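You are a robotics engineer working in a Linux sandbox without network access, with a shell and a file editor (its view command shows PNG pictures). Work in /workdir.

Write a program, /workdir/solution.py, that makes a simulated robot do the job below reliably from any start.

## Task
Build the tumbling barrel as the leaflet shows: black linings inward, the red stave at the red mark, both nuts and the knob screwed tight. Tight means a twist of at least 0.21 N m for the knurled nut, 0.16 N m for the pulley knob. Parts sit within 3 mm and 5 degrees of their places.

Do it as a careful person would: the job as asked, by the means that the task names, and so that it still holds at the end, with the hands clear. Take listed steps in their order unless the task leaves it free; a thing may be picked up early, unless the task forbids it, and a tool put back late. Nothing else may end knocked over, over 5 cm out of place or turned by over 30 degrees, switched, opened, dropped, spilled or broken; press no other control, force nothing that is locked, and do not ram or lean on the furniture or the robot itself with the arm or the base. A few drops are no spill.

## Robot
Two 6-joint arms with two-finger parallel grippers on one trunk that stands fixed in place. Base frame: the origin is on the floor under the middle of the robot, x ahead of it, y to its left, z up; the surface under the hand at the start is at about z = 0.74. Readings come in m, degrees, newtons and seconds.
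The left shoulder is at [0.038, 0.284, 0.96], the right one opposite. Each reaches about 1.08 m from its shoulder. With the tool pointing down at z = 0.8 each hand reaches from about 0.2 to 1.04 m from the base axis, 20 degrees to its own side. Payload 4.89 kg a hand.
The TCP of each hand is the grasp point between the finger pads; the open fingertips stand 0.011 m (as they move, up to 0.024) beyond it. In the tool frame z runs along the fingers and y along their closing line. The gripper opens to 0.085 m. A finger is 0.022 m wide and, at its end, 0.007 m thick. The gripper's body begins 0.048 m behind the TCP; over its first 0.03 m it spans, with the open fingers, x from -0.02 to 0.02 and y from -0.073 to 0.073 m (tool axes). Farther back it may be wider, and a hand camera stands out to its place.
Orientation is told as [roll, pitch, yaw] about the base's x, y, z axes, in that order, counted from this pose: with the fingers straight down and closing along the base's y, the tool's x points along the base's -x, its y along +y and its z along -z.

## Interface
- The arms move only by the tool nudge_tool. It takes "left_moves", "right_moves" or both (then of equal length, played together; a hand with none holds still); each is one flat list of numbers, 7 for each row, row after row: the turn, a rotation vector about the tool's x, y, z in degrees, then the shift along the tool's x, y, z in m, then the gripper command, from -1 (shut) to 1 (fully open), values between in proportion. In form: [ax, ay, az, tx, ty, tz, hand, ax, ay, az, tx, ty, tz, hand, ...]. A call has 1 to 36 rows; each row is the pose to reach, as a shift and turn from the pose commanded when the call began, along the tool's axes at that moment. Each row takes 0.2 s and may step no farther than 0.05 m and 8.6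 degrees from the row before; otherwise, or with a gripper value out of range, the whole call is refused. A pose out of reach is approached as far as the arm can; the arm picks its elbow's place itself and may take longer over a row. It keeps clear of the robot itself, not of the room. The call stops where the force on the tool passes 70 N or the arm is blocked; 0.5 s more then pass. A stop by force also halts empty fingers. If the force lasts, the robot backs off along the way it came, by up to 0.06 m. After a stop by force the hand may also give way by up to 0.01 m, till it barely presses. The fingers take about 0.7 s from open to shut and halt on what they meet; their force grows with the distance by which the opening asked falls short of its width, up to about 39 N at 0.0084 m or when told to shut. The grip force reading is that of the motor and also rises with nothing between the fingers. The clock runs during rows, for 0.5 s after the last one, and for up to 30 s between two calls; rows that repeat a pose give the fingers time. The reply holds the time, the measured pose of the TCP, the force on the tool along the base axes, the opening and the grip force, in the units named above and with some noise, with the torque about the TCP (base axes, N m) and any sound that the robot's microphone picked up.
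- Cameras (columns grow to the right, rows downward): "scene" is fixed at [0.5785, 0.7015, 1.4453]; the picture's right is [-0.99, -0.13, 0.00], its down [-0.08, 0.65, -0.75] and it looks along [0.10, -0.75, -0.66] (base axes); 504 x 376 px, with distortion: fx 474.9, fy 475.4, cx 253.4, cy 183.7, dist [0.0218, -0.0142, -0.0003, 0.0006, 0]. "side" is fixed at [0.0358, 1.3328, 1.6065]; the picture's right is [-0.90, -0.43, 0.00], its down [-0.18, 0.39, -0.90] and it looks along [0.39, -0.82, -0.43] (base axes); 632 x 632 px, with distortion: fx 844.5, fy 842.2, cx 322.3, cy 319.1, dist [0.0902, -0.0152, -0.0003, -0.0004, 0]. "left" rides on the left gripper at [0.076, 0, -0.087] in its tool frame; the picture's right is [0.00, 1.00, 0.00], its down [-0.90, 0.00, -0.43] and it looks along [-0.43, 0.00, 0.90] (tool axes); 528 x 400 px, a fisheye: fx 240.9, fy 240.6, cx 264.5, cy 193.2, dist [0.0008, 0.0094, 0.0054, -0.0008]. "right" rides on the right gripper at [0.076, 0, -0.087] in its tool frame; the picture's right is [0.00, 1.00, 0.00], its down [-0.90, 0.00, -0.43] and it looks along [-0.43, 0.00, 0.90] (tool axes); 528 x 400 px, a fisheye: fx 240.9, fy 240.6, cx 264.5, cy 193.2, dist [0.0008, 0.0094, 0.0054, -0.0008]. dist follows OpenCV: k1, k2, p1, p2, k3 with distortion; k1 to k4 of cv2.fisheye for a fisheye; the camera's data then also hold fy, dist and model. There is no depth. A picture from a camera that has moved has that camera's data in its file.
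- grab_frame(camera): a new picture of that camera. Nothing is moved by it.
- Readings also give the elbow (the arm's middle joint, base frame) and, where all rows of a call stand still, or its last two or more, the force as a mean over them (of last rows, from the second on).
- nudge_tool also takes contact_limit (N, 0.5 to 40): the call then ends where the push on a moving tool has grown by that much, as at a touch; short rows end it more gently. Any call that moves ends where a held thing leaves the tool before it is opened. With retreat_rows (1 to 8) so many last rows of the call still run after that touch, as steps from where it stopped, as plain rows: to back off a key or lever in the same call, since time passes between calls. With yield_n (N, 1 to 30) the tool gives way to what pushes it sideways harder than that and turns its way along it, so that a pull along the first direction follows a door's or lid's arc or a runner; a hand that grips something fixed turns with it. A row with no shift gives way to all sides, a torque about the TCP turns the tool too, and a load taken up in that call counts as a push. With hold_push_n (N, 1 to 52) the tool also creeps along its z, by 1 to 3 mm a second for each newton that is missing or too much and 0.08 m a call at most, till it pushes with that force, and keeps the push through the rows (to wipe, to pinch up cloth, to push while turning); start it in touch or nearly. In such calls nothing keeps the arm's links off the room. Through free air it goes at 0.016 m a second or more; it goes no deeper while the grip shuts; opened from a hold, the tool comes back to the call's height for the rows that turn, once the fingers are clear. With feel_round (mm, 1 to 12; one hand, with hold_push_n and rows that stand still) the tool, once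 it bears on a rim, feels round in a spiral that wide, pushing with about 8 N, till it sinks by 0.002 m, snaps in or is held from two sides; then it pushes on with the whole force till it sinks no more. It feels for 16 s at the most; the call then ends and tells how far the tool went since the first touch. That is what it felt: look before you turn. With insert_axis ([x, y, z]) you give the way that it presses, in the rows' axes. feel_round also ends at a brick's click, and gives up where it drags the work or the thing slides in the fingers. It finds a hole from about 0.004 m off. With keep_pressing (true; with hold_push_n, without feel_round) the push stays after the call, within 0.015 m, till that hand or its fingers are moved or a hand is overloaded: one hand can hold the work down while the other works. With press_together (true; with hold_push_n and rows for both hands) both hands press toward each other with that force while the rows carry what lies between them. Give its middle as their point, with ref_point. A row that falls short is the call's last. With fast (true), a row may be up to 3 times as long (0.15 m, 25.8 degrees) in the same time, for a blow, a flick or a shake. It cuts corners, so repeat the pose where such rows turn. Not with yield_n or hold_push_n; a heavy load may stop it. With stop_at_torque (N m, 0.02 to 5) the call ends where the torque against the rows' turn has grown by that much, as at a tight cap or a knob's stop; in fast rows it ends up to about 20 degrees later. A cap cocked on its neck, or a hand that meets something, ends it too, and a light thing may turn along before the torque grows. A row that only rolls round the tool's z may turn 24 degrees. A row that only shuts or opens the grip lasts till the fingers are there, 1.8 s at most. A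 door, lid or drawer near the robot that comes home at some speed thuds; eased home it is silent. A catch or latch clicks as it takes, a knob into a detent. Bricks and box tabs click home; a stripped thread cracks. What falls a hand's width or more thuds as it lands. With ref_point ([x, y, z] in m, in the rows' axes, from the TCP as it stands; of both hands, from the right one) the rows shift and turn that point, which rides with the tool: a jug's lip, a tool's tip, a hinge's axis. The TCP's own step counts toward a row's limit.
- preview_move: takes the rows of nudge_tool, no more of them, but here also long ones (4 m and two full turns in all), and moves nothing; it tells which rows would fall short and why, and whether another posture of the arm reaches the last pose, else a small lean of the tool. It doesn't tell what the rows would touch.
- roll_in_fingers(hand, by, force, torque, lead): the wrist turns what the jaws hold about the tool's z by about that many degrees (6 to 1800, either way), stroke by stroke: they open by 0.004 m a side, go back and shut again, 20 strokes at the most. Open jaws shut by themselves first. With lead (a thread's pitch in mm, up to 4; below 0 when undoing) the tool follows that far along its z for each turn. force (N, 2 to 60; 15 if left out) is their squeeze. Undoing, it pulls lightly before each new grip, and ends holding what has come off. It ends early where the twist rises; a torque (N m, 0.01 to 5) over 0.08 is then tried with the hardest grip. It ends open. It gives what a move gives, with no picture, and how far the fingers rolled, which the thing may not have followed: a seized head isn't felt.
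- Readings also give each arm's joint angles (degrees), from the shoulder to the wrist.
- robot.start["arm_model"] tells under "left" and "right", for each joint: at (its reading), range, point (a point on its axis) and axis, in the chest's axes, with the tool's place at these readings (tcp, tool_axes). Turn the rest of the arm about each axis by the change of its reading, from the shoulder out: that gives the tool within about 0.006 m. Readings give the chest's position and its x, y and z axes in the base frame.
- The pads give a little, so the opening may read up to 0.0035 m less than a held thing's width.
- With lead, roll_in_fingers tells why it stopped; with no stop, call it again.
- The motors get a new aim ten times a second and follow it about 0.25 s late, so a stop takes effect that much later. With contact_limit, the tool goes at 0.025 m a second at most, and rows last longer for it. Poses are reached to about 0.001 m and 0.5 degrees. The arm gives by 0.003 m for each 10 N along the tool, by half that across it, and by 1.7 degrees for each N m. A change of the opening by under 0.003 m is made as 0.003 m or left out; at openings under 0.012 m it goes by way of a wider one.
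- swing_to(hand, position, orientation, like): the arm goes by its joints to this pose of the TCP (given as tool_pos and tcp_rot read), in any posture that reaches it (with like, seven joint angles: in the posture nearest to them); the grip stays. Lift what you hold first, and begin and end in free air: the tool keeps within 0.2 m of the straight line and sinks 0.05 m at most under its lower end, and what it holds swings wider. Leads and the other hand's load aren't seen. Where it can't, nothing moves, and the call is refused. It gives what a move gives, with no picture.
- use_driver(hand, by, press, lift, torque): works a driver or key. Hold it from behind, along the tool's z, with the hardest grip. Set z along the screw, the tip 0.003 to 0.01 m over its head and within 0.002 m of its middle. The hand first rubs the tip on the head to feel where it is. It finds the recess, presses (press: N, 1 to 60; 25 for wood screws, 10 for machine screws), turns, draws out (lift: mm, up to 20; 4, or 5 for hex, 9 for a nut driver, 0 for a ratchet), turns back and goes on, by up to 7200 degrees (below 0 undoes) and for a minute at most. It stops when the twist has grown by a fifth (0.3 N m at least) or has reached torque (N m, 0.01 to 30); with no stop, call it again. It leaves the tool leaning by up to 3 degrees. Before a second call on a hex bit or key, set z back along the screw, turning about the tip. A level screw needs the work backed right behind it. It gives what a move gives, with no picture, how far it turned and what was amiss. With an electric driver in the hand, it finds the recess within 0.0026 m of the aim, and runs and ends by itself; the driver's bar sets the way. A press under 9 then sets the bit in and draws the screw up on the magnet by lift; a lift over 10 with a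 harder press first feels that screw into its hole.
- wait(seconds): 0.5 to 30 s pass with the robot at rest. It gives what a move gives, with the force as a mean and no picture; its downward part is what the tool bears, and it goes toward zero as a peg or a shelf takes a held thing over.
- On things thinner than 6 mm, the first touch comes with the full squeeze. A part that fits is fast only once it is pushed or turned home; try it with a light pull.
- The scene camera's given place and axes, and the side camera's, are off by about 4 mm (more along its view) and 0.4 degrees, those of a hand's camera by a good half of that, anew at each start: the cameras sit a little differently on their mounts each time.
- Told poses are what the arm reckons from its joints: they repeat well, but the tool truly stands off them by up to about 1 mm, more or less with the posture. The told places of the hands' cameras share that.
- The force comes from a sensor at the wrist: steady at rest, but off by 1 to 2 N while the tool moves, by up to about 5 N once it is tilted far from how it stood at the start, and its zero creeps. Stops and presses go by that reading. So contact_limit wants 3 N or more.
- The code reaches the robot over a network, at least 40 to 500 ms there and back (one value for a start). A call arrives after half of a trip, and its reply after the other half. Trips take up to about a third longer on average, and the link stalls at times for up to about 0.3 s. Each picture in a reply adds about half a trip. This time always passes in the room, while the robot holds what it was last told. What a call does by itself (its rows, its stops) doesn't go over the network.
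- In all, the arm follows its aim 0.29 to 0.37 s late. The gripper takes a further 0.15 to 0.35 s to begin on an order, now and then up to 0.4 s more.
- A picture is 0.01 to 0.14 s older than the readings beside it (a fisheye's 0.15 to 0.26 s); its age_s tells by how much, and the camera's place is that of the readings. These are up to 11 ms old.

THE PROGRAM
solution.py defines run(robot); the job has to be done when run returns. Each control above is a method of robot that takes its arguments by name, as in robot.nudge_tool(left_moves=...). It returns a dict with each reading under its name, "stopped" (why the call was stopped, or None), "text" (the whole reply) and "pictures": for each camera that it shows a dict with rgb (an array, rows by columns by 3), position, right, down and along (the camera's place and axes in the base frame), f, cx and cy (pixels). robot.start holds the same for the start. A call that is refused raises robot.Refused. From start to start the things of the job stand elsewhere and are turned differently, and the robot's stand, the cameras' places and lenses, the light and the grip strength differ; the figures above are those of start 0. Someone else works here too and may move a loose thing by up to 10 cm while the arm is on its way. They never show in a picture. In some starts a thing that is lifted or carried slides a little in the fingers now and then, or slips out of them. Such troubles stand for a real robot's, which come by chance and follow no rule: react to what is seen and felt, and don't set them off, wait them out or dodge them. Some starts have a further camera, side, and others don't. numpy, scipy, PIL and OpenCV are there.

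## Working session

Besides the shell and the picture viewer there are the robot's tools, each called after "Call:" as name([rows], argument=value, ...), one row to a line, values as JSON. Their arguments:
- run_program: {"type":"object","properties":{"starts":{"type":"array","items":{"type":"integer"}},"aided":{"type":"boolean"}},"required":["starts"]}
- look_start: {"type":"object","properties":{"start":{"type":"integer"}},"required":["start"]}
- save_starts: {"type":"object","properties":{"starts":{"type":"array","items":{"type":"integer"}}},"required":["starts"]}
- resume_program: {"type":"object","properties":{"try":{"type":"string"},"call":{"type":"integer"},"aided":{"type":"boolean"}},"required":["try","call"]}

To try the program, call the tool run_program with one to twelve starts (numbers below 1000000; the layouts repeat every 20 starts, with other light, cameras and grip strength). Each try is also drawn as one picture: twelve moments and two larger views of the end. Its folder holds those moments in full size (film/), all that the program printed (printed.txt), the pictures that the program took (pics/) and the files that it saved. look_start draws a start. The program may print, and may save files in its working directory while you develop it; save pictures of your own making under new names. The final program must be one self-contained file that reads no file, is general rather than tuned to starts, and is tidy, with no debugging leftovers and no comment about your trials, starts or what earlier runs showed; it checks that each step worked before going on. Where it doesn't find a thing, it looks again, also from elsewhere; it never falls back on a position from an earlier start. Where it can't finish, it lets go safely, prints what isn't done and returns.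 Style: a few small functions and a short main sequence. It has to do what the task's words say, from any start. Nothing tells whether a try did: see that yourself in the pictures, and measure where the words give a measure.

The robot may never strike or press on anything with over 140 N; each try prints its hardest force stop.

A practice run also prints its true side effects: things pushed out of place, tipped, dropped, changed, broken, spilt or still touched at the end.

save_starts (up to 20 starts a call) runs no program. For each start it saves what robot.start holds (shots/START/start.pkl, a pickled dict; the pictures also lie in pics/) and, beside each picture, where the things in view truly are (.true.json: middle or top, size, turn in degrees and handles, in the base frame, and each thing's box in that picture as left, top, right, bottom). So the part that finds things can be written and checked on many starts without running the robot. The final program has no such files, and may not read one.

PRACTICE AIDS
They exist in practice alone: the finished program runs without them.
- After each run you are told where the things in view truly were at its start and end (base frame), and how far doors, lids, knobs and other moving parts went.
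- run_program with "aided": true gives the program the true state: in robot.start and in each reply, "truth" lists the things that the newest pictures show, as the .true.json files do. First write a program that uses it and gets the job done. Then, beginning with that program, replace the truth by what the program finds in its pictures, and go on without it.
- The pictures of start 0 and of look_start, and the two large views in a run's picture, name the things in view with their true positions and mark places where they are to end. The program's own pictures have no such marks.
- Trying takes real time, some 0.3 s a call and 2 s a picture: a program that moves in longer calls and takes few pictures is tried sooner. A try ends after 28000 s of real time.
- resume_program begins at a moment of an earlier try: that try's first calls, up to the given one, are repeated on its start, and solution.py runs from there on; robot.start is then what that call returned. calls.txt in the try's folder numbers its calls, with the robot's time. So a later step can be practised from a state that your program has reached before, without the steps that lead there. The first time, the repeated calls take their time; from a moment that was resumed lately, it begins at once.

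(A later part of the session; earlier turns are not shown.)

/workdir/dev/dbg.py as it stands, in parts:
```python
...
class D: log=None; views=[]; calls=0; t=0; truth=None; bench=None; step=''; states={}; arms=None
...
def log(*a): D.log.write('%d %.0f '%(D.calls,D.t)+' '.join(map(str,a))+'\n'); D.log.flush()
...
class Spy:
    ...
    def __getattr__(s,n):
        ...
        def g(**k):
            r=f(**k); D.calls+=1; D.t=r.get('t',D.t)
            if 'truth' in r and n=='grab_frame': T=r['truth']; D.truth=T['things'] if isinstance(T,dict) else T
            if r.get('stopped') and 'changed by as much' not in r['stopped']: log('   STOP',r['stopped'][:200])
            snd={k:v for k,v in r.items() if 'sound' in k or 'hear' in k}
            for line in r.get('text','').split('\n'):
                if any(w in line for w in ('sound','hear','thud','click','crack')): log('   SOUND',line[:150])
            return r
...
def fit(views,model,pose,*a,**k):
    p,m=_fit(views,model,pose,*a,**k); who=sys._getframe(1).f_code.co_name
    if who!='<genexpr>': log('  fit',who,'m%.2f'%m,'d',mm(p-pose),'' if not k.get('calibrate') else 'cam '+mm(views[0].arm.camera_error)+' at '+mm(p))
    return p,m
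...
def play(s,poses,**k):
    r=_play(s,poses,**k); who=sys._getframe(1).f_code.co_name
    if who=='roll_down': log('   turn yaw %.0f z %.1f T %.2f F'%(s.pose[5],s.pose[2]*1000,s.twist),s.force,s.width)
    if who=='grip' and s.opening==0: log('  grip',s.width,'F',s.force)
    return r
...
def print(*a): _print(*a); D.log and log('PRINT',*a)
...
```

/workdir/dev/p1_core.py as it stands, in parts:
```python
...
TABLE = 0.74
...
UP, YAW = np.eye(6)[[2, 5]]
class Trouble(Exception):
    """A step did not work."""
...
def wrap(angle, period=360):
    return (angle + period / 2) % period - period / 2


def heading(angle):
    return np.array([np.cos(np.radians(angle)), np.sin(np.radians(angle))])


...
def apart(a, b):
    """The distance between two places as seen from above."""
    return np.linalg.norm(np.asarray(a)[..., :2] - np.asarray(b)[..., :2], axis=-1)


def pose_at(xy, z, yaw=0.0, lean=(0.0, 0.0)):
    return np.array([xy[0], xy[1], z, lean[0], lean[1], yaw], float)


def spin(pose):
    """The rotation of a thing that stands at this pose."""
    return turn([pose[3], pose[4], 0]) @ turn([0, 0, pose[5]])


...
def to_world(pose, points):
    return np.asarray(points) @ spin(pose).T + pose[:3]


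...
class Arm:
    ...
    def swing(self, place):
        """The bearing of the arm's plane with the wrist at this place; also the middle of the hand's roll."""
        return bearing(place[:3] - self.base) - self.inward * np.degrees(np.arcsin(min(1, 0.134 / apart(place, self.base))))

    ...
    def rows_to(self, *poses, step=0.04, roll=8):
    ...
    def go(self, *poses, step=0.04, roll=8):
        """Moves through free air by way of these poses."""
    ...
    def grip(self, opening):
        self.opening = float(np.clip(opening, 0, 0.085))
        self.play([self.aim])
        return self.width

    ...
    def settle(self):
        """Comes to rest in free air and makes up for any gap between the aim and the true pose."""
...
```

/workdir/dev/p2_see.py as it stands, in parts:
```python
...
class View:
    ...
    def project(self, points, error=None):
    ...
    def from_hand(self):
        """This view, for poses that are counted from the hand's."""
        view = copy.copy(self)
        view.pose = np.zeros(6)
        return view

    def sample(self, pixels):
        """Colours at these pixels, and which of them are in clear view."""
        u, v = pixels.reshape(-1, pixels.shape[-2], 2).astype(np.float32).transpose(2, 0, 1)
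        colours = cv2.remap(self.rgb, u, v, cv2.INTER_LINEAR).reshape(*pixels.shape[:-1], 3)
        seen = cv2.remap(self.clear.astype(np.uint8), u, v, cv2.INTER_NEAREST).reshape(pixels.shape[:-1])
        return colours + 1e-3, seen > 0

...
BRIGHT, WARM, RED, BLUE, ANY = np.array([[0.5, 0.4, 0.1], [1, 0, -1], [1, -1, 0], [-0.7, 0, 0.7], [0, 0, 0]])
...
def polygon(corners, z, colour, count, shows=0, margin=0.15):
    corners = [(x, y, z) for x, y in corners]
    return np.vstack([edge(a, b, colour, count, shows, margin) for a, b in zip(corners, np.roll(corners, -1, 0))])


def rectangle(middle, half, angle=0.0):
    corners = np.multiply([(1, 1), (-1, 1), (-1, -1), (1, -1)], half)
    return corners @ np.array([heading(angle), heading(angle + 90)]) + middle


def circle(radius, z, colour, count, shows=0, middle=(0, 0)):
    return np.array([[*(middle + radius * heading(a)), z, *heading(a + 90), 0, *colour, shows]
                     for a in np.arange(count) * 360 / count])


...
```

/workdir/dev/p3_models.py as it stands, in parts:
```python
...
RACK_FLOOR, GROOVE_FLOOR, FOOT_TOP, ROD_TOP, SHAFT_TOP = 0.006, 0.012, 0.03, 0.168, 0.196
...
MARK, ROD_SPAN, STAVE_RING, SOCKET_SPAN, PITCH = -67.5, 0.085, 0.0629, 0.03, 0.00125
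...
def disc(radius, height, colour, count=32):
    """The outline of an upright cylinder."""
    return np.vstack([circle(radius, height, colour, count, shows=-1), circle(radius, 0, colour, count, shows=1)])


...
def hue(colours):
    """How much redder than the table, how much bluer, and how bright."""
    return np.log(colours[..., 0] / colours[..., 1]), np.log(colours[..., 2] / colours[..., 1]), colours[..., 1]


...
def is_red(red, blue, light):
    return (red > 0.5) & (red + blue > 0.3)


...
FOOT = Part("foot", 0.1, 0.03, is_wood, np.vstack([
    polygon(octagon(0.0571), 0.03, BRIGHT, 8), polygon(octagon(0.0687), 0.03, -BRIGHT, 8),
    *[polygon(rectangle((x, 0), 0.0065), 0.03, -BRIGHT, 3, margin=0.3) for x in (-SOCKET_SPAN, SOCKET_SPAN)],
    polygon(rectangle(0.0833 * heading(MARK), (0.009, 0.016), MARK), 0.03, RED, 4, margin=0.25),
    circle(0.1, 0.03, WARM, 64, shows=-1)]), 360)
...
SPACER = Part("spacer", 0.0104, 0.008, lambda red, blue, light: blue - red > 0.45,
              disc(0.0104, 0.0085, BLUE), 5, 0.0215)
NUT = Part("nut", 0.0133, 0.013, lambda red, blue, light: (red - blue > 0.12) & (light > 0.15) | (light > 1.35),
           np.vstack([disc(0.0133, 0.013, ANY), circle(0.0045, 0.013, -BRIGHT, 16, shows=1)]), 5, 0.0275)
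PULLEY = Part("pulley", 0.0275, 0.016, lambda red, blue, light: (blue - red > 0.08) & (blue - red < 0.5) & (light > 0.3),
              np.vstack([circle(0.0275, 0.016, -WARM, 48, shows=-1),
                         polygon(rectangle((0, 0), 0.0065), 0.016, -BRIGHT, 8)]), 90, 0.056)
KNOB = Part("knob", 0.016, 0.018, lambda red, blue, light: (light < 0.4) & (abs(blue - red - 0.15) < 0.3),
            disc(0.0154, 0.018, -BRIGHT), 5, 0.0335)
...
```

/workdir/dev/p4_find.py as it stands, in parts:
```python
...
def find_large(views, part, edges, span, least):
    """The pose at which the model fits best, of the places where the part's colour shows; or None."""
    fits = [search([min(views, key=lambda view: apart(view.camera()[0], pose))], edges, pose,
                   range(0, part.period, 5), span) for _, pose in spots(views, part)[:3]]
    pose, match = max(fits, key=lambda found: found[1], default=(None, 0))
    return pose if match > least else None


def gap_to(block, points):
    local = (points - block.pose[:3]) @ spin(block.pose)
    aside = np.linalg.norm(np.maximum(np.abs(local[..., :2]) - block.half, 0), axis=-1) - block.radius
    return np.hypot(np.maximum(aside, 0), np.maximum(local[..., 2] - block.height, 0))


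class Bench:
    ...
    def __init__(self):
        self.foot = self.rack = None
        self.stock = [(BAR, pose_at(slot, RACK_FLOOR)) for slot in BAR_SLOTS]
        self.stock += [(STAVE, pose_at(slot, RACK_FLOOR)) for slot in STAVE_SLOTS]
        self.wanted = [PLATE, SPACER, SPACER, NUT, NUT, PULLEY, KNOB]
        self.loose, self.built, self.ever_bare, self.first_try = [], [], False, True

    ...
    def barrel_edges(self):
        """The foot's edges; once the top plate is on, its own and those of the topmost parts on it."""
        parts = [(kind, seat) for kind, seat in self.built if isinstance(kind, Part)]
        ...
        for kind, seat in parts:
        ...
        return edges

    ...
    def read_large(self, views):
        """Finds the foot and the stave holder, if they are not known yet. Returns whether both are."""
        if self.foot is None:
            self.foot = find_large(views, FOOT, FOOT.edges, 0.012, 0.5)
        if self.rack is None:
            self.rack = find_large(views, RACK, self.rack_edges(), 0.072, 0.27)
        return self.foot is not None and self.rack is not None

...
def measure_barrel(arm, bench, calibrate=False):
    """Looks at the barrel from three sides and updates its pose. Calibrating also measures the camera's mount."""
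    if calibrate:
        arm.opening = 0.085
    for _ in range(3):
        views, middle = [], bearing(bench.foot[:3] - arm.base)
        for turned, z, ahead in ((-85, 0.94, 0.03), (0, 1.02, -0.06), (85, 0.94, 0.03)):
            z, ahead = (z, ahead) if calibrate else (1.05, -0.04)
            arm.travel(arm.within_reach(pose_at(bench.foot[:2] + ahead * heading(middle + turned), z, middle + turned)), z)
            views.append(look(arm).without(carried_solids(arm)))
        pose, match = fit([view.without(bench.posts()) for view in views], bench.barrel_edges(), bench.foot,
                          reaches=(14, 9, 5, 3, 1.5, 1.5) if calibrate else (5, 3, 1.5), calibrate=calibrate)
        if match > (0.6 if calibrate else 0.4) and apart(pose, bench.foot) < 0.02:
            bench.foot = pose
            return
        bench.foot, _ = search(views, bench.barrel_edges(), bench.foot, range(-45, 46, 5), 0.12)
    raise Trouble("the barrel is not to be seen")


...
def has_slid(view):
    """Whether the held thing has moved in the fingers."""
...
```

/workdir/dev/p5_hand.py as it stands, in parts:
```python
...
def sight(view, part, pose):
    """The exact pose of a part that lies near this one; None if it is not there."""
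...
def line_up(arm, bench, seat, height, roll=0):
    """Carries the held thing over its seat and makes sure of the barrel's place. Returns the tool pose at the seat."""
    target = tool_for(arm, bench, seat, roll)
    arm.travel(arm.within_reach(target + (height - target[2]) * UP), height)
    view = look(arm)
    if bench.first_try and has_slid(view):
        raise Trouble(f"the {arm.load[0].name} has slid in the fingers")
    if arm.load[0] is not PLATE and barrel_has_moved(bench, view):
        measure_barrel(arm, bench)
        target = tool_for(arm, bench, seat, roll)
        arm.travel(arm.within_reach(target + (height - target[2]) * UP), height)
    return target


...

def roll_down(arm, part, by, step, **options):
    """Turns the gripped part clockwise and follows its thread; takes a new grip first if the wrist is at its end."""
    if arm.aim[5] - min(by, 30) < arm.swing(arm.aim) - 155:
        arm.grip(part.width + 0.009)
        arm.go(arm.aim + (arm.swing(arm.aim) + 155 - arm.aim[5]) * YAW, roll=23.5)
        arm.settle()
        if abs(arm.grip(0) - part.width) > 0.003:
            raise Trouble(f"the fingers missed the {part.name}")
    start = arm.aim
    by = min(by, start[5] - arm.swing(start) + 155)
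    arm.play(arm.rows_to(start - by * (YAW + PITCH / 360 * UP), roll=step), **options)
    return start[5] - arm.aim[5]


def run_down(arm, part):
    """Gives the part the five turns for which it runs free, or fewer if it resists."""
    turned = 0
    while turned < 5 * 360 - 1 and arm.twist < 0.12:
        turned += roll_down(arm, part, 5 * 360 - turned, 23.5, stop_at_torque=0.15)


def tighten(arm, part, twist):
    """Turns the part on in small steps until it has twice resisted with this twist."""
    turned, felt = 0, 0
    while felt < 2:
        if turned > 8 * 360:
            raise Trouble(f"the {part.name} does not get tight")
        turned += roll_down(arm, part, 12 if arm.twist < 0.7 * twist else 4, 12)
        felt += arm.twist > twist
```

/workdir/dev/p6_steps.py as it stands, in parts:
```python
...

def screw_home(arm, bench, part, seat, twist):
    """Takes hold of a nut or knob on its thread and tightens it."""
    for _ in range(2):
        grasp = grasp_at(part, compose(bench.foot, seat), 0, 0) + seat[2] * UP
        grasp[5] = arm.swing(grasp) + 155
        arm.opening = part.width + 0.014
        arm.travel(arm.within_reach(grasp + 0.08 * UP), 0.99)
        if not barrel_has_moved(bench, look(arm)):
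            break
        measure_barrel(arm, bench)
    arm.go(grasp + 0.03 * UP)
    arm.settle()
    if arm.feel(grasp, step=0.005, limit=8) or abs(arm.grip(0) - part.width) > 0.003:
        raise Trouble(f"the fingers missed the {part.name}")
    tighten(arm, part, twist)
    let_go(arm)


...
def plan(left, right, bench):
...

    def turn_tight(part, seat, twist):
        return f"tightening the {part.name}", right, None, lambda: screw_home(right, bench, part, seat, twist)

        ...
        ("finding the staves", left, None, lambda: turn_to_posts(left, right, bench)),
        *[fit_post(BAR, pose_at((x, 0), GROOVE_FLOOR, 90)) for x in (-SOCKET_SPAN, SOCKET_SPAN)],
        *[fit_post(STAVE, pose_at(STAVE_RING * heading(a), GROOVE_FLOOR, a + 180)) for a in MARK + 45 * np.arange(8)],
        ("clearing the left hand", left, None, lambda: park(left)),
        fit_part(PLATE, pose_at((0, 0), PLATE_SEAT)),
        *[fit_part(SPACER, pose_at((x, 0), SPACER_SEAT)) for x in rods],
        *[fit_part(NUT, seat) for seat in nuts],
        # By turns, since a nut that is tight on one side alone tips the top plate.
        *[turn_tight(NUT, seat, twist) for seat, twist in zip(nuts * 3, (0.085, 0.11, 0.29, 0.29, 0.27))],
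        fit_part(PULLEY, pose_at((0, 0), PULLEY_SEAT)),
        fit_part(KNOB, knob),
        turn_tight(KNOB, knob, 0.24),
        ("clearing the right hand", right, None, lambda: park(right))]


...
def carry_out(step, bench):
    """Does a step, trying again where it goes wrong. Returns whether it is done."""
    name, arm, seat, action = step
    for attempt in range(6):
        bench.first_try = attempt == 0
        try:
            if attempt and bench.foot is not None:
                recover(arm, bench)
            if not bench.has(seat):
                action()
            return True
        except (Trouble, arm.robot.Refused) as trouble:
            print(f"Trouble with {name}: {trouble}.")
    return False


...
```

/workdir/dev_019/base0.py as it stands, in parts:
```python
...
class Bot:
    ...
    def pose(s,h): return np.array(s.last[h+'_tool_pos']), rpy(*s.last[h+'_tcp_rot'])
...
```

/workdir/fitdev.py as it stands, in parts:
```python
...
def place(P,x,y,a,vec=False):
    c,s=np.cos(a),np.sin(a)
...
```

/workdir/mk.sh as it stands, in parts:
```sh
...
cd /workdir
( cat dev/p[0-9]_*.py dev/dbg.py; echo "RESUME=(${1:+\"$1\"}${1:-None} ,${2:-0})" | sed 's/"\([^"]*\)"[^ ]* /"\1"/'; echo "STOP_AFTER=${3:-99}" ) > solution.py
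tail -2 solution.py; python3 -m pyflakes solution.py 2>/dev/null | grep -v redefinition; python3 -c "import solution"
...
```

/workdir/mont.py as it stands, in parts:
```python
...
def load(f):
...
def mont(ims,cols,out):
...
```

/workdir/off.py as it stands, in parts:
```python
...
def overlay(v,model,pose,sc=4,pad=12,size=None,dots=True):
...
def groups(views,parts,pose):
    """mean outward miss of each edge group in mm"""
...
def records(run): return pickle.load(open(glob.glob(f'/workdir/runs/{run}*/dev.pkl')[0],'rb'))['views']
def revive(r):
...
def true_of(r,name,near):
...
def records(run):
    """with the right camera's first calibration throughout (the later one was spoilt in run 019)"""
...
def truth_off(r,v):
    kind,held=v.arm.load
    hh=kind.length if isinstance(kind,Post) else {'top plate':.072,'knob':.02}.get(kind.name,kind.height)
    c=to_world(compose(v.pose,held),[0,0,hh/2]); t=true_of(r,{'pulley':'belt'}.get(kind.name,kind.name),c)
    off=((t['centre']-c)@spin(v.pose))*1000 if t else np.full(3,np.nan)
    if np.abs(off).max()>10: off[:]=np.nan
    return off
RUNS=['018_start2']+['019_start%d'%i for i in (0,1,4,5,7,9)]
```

```bash
cd /workdir && sed -i "s/^RUNS=.*/RUNS=sorted(os.path.basename(os.path.dirname(f)) for f in glob.glob('\/workdir\/runs\/*\/dev.pkl') if os.path.basename(os.path.dirname(f))>='018')/; s/kind.length if isinstance(kind,Post) else //" off.py && cat > f21.py <<'E'
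from off import *
import collections
S=[];H=[]
for run in RUNS:
    for r in records(run):
        if 'spacer' not in r['step'] or not r['truth']: continue
        if r['who']=='pick_up':
            v,b=revive(r); t=true_of(r,'spacer',to_world(r['pose'],[0,0,-.08]))
            if t and apart(t['centre'],to_world(r['pose'],[0,0,-.08]))<.02: S.append((v,pose_at(t['centre'],TABLE)))
        if r['who']=='line_up':
            v,b=revive(r); H.append((v.from_hand(),v.arm.load[1],truth_off(r,v)))
print(len(S),len(H))
for name,col in (('blue',BLUE),('dark',-BRIGHT),('mix',BLUE*.7-BRIGHT*.5),('any',ANY)):
  for rad,h in ((.0104,.0085),(.0107,.008),(.0107,.0085),(.011,.008)):
    M=disc(rad,h,col); F=[(fit([v],M,p,(0,1)),p,v) for v,p in S]
    e=np.array([((q-p)[:3]@spin(v.pose))*1000 for (q,m),p,v in F])
    G=[fit([v],M,p,(0,),(7,3,1.5)) for v,p,o in H]; g=np.array([(q-p)[0]*1000-(o[0]+.62*o[2]) for (q,m),(v,p,o) in zip(G,H)])
    print(name,rad,h,'m %.2f min %.2f'%(np.mean([f[0][1] for f in F]),min(f[0][1] for f in F)),'e',e.mean(0)[:2].round(2),e.std(0)[:2].round(2),'| hand m %.2f e %.2f sd %.2f'%(np.mean([m for q,m in G]),np.nanmean(g),np.nanstd(g)))
E
python3 f21.py
```

```text
22 18
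blue 0.0104 0.0085 m 0.64 min 0.56 e [0.74 0.38] [0.77 0.52] | hand m 0.54 e -0.11 sd 0.74
blue 0.0107 0.008 m 0.60 min 0.56 e [0.53 0.35] [0.81 0.51] | hand m 0.50 e 0.20 sd 0.82
blue 0.0107 0.0085 m 0.58 min 0.53 e [0.03 0.33] [0.56 0.53] | hand m 0.50 e -0.02 sd 0.88
blue 0.011 0.008 m 0.53 min 0.38 e [-0.05  0.27] [0.6  0.56] | hand m 0.44 e 0.26 sd 0.98
dark 0.0104 0.0085 m 0.75 min 0.66 e [0.22 0.28] [0.59 0.56] | hand m 0.96 e -0.16 sd 0.41
dark 0.0107 0.008 m 0.93 min 0.84 e [0.39 0.15] [0.61 0.53] | hand m 0.98 e 0.07 sd 0.40
dark 0.0107 0.0085 m 0.96 min 0.84 e [0.26 0.13] [0.61 0.51] | hand m 0.87 e -0.02 sd 0.42
dark 0.011 0.008 m 0.97 min 0.69 e [0.38 0.09] [0.65 0.49] | hand m 0.60 e 0.36 sd 0.45
mix 0.0104 0.0085 m 0.90 min 0.81 e [0.31 0.29] [0.61 0.54] | hand m 0.97 e -0.15 sd 0.40
mix 0.0107 0.008 m 1.00 min 0.97 e [0.46 0.2 ] [0.63 0.5 ] | hand m 0.98 e 0.10 sd 0.40
mix 0.0107 0.0085 m 0.98 min 0.72 e [0.34 0.19] [0.66 0.5 ] | hand m 0.80 e 0.03 sd 0.44
mix 0.011 0.008 m 0.86 min 0.62 e [0.62 0.18] [0.74 0.5 ] | hand m 0.56 e 0.40 sd 0.46
any 0.0104 0.0085 m 0.75 min 0.47 e [0.38 0.35] [0.9  0.62] | hand m 0.96 e -0.16 sd 0.41
any 0.0107 0.008 m 0.92 min 0.84 e [0.37 0.22] [0.61 0.55] | hand m 0.97 e 0.07 sd 0.40
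any 0.0107 0.0085 m 0.93 min 0.84 e [0.23 0.2 ] [0.61 0.53] | hand m 0.89 e -0.03 sd 0.41
any 0.011 0.008 m 0.92 min 0.72 e [0.34 0.13] [0.65 0.5 ] | hand m 0.61 e 0.35 sd 0.45
```

```bash
cd /workdir && cat > f22.py <<'E'
from off import *
def data(word,tname):
    S=[];H=[]
    for run in RUNS:
        for r in records(run):
            if word not in r['step'] or 'tight' in r['step'] or not r['truth'] or (run<'019' and word!='nut'): continue
            if r['who']=='pick_up':
                v,b=revive(r); c=to_world(r['pose'],[0,0,-.08]); t=true_of(r,tname,c) if tname else None
                if t and apart(t['centre'],c)<.02 and t['tilt']<5: S.append((v,pose_at(t['centre'],TABLE,t['yaw'])))
                elif not tname: S.append((v,sight(v,KNOB,pose_at(c,TABLE))))
            if r['who']=='line_up':
                v,b=revive(r); H.append((v.from_hand(),v.arm.load[1],np.nan_to_num(truth_off(r,v))))
    return [s for s in S if s[1] is not None],H
def test(name,M,S,H,free=(0,1)):
    F=[(fit([v],M,p,free),p,v) for v,p in S]
    e=np.array([np.append(((q-p)[:3]@spin(v.pose))[:2]*1000,(q-p)[5]) for (q,m),p,v in F])
    G=[fit([v],M,p,(0,),(7,3,1.5)) for v,p,o in H]; g=np.array([(q-p)[0]*1000-(o[0]+.62*o[2]) for (q,m),(v,p,o) in zip(G,H)])
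    print(name,'m %.2f min %.2f'%(np.mean([f[0][1] for f in F]),min(f[0][1] for f in F)),'e',e.mean(0).round(2),e.std(0).round(2),'| hand m %.2f e %.2f sd %.2f'%(np.mean([m for q,m in G]),np.nanmean(g),np.nanstd(g)))
S,H=data('nut','knurled'); print(len(S),len(H))
for r in (.0133,.0136,.0139):
  for h in (.012,.013):
    test(('nut',r,h),disc(r,h,ANY),S,H)
print(groups([v for v,p,o in H],[circle(.0133,.013,ANY,32,-1),circle(.0133,0,ANY,32,1),circle(.0045,.013,ANY,16,1),circle(.0045,.013,ANY,16,-1)],H[0][1]))
test('now',NUT.edges,S,H)
S,H=data('pulley','belt'); print(len(S),len(H)); test('now',PULLEY.edges,S,H,(0,1,5))
for v,p in S: print(groups([v],[circle(.0275,.016,ANY,48,-1),circle(.0275,0,ANY,48,1),polygon(rectangle((0,0),.0065),.016,ANY,8,1),polygon(rectangle((0,0),.0065),.016,ANY,8,-1)],fit([v],PULLEY.edges,p)[0]))
ims=[overlay(v,PULLEY.edges,fit([v],PULLEY.edges,p)[0],size=300) for v,p in S]+[overlay(v,PULLEY.edges,p,size=300) for v,p,o in H]
S,H=data('knob',None); print(len(S),len(H)); test('now',KNOB.edges,S,H)
ims+=[overlay(v,KNOB.edges,p,size=300) for v,p in S]+[overlay(v,KNOB.edges,p,size=300) for v,p,o in H]
mont(ims,5,'v/a.png')
E
python3 f22.py
```

```text
9 17
('nut', 0.0133, 0.012) m 0.84 min 0.75 e [0.26 0.25 0.  ] [0.56 0.4  0.  ] | hand m 0.68 e 0.65 sd 0.41
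('nut', 0.0133, 0.013) m 0.90 min 0.84 e [-0.01  0.23  0.  ] [0.55 0.36 0.  ] | hand m 0.93 e 0.46 sd 0.41
('nut', 0.0136, 0.012) m 0.87 min 0.72 e [0.27 0.21 0.  ] [0.56 0.34 0.  ] | hand m 0.94 e 0.90 sd 0.42
('nut', 0.0136, 0.013) m 0.77 min 0.66 e [-0.08  0.22  0.  ] [0.61 0.29 0.  ] | hand m 0.70 e 0.72 sd 0.39
('nut', 0.0139, 0.012) m 0.68 min 0.56 e [0.23 0.15 0.  ] [0.58 0.29 0.  ] | hand m 0.81 e 1.04 sd 0.39
('nut', 0.0139, 0.013) m 0.52 min 0.47 e [-0.25 -0.04  0.  ] [0.79 0.5  0.  ] | hand m 0.55 e 1.06 sd 0.45
-0.13±0.27(c0.11) 0.12±0.25(c0.18) 0.76±0.44(c0.05) 0.46±0.48(c0.06)
now m 0.88 min 0.85 e [-0.09  0.24  0.  ] [0.56 0.38 0.  ] | hand m 0.72 e 0.44 sd 0.43
3 2
now m 0.86 min 0.82 e [-0.68  0.03  0.58] [0.44 0.56 0.55] | hand m 0.34 e 0.01 sd 0.71
0.60±0.26(c0.11) -1.37±0.33(c0.07) 0.02±0.08(c0.26) -0.25±0.12(c0.21)
0.33±0.14(c0.10) -0.04±0.47(c0.14) -0.00±0.08(c0.23) -0.27±0.09(c0.22)
0.48±0.19(c0.10) -0.73±0.58(c0.15) 0.09±0.09(c0.26) -0.13±0.19(c0.25)
3 2
now m 0.80 min 0.75 e [-0.17 -0.06  0.  ] [0.25 0.08 0.  ] | hand m 0.44 e -0.01 sd 0.08
```

View /workdir/v/a.png

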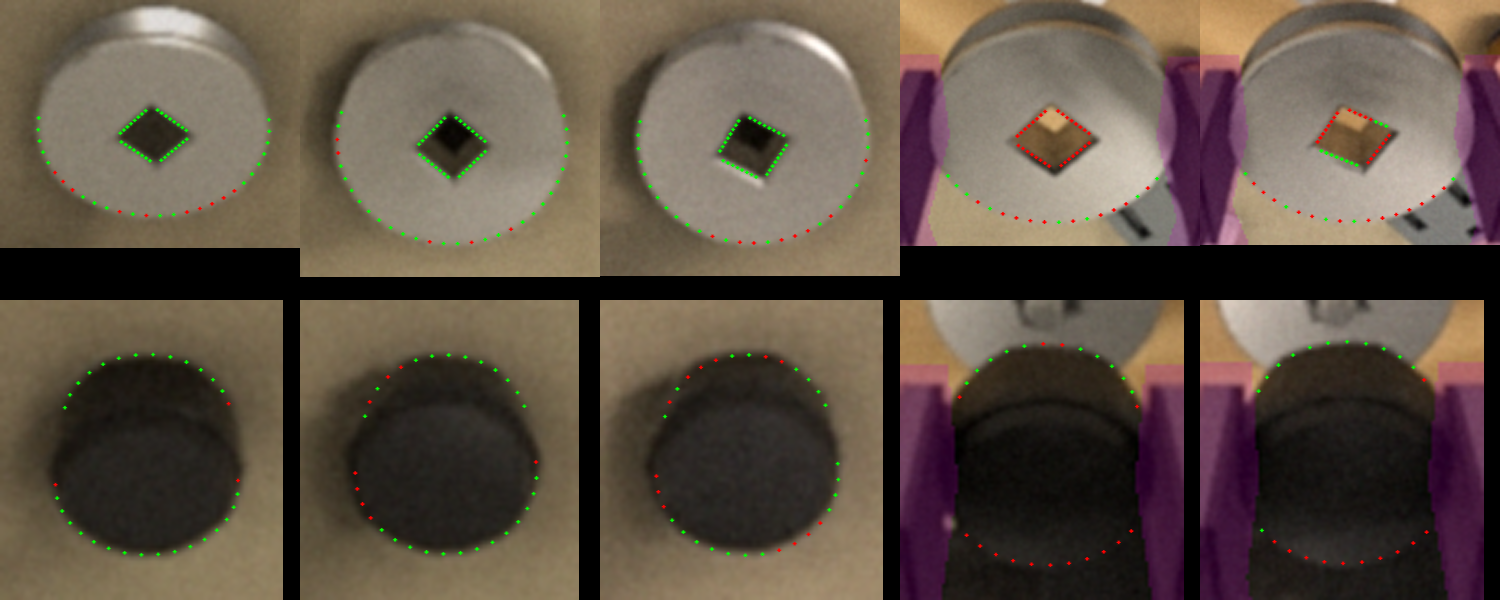

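```bash
cd /workdir && python3 - <<'E'
def sub(f,a,b):
    s=open(f).read(); assert s.count(a)>=1,(f,a); open(f,'w').write(s.replace(a,b,1))
f='dev/p3_models.py'
sub(f,'disc(0.0104, 0.0085, BLUE)','disc(0.0107, 0.008, 0.7 * BLUE - 0.5 * BRIGHT)')
sub(f,'circle(0.0275, 0.016, -WARM, 48, shows=-1)','circle(0.0279, 0.016, -WARM, 48, shows=-1)')
sub(f,'circle(0.0045, 0.013, -BRIGHT, 16, shows=1)','circle(0.0049, 0.013, -BRIGHT, 16, shows=1)')
f='dev/p4_find.py'
sub(f,'''def gap_to(block, points):''','''def turned_to_mark(views, foot):
    """Of the eight turns at which the foot's groove looks the same, the one that has the red mark in its place."""
    mark = [(*(radius * heading(MARK + angle)), FOOT_TOP) for radius in (0.08, 0.087) for angle in (-6, 0, 6)]

    def redness(pose):
        samples = [view.sample(view.project(to_world(pose, mark))) for view in views]
        return sum(np.sum(is_red(*hue(colours)) & seen) for colours, seen in samples)

    return max((foot + 45 * eighth * YAW for eighth in range(8)), key=redness)


def gap_to(block, points):''')
sub(f,'''            self.foot = find_large(views, FOOT, FOOT.edges, 0.012, 0.5)
''','''            foot = find_large(views, FOOT, FOOT.edges, 0.012, 0.5)
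            self.foot = None if foot is None else turned_to_mark(views, foot)
''')
sub(f,'bench.barrel_edges(), bench.foot, range(-45, 46, 5), 0.12)','bench.barrel_edges(), bench.foot, range(-20, 21, 5), 0.12)')
sub(f,'self.ever_bare, self.first_try = [], [], False, True','self.ever_bare, self.attempt = [], [], False, 0')
f='dev/p5_hand.py'
sub(f,'if bench.first_try and has_slid(view):','if bench.attempt < 3 and has_slid(view):')
s=open(f).read(); a=s.index('def roll_down(')
s=s[:a]+'''def roll_down(arm, part, by, step, **options):
    """Turns the gripped part clockwise and follows its thread; takes a new grip first if the wrist is at its end.

    Returns how far the hand turned and whether the twist stopped it.
    """
    if arm.aim[5] - min(by, 54) < arm.swing(arm.aim) - 155:
        arm.grip(part.width + 0.009)
        arm.go(arm.aim + (arm.swing(arm.aim) + 155 - arm.aim[5]) * YAW, roll=23.5)
        arm.settle()
        if abs(arm.grip(0) - part.width) > 0.003:
            raise Trouble(f"the fingers missed the {part.name}")
    start = arm.aim
    by = min(by, start[5] - arm.swing(start) + 155)
    stopped = arm.play(arm.rows_to(start - by * (YAW + PITCH / 360 * UP), roll=step), **options)
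    return start[5] - arm.aim[5], "torque" in (stopped or "")


def run_down(arm, part):
    """Gives the part the five turns for which it runs free, or fewer if it resists."""
    left, stops = 5 * 360, 0
    while left > 1 and stops < 3:
        turned, stopped = roll_down(arm, part, left, 23.5, stop_at_torque=0.15)
        left, stops = left - turned, stops + stopped


def tighten(arm, part, twist, beyond=0):
    """Turns the part on until it resists with this twist, then by up to so many degrees more, as long as it yields."""
    for _ in range(60):
        if roll_down(arm, part, 54, 3, stop_at_torque=twist)[1] or arm.twist > twist:
            break
    else:
        raise Trouble(f"the {part.name} does not get tight")
    for _ in range(beyond // 6):
        roll_down(arm, part, 6, 6)
        if arm.twist > 1.4 * twist:
            break
'''
open(f,'w').write(s)
f='dev/p6_steps.py'
sub(f,'def screw_home(arm, bench, part, seat, twist):','def screw_home(arm, bench, part, seat, twist, beyond):')
sub(f,'    tighten(arm, part, twist)\n','    tighten(arm, part, twist, beyond)\n')
sub(f,'''    def turn_tight(part, seat, twist):
        return f"tightening the {part.name}", right, None, lambda: screw_home(right, bench, part, seat, twist)''','''    def turn_tight(part, seat, twist, beyond=0):
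        return f"tightening the {part.name}", right, None, lambda: screw_home(right, bench, part, seat, twist, beyond)''')
sub(f,'''        *[turn_tight(NUT, seat, twist) for seat, twist in zip(nuts * 3, (0.085, 0.11, 0.29, 0.29, 0.27))],''','''        *[turn_tight(NUT, seat, 0.11) for seat in nuts],
        *[turn_tight(NUT, seat, 0.245, 60) for seat in nuts + nuts[:1]],''')
sub(f,'''        turn_tight(KNOB, knob, 0.24),''','''        *[turn_tight(KNOB, knob, 0.2, 30)] * 2,''')
sub(f,'''    for attempt in range(6):
        bench.first_try = attempt == 0
        try:
            if attempt and''','''    for bench.attempt in range(7):
        try:
            if bench.attempt and''')
f='dev/dbg.py'
sub(f,"log('   turn yaw %.0f z %.1f T %.2f F'%(s.pose[5],s.pose[2]*1000,s.twist),s.force,s.width)","log('   turn yaw %.0f z %.1f T %.2f%s F'%(s.pose[5],s.pose[2]*1000,s.twist,'!' if r else ''),s.force,s.width)")
sub(f,"log('  grip',s.width,'F',s.force)","log('  grip',s.width,'F',s.force,D.last[s.side+'_gripper_force'])")
sub(f,"r=f(**k); D.calls+=1;","r=D.last=f(**k); D.calls+=1;")
sub(f,"'changed by as much' not in r['stopped']","'changed by as much' not in r['stopped'] and 'torque grew' not in r['stopped']")
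E
./mk.sh; cat > f23.py <<'E'
from off import *
for run in RUNS:
    R=records(run); views=[revive(r)[0] for r in R if r['who']=='overview' and r['step'].startswith('0')]
    if not views: continue
    t=true_of(R[3],'foot',[.7,0]) or true_of(R[4],'foot',[.7,0]); p=pose_at(t['centre'],TABLE,t['yaw']+135)
    mark = [(*(radius * heading(MARK + angle)), FOOT_TOP) for radius in (0.08, 0.087) for angle in (-6, 0, 6)]
    print(run,wrap(turned_to_mark(views,p)[5]-t['yaw']),[int(sum(np.sum(is_red(*hue(c))&s) for c,s in [v.sample(v.project(to_world(p+45*k*YAW,mark))) for v in views])) for k in range(8)])
E
python3 f23.py
```

```text
RESUME=(None ,0)
STOP_AFTER=99
018_start2 0.0 [0, 0, 0, 0, 0, 18, 0, 0]
019_start0 0.0 [0, 0, 0, 0, 0, 33, 0, 0]
019_start1 0.0 [0, 0, 0, 0, 0, 26, 0, 0]
019_start4 0.0 [0, 0, 0, 0, 0, 34, 0, 0]
019_start5 0.0 [0, 0, 0, 0, 0, 16, 0, 0]
019_start7 0.0 [0, 0, 0, 0, 0, 24, 0, 0]
019_start9 0.0 [0, 0, 0, 0, 0, 36, 0, 0]
020_start3 0.0 [0, 0, 0, 0, 0, 36, 0, 0]
020_start6 0.0 [0, 0, 0, 0, 0, 20, 0, 0]
020_start8 0.0 [0, 0, 0, 0, 0, 36, 0, 0]
```

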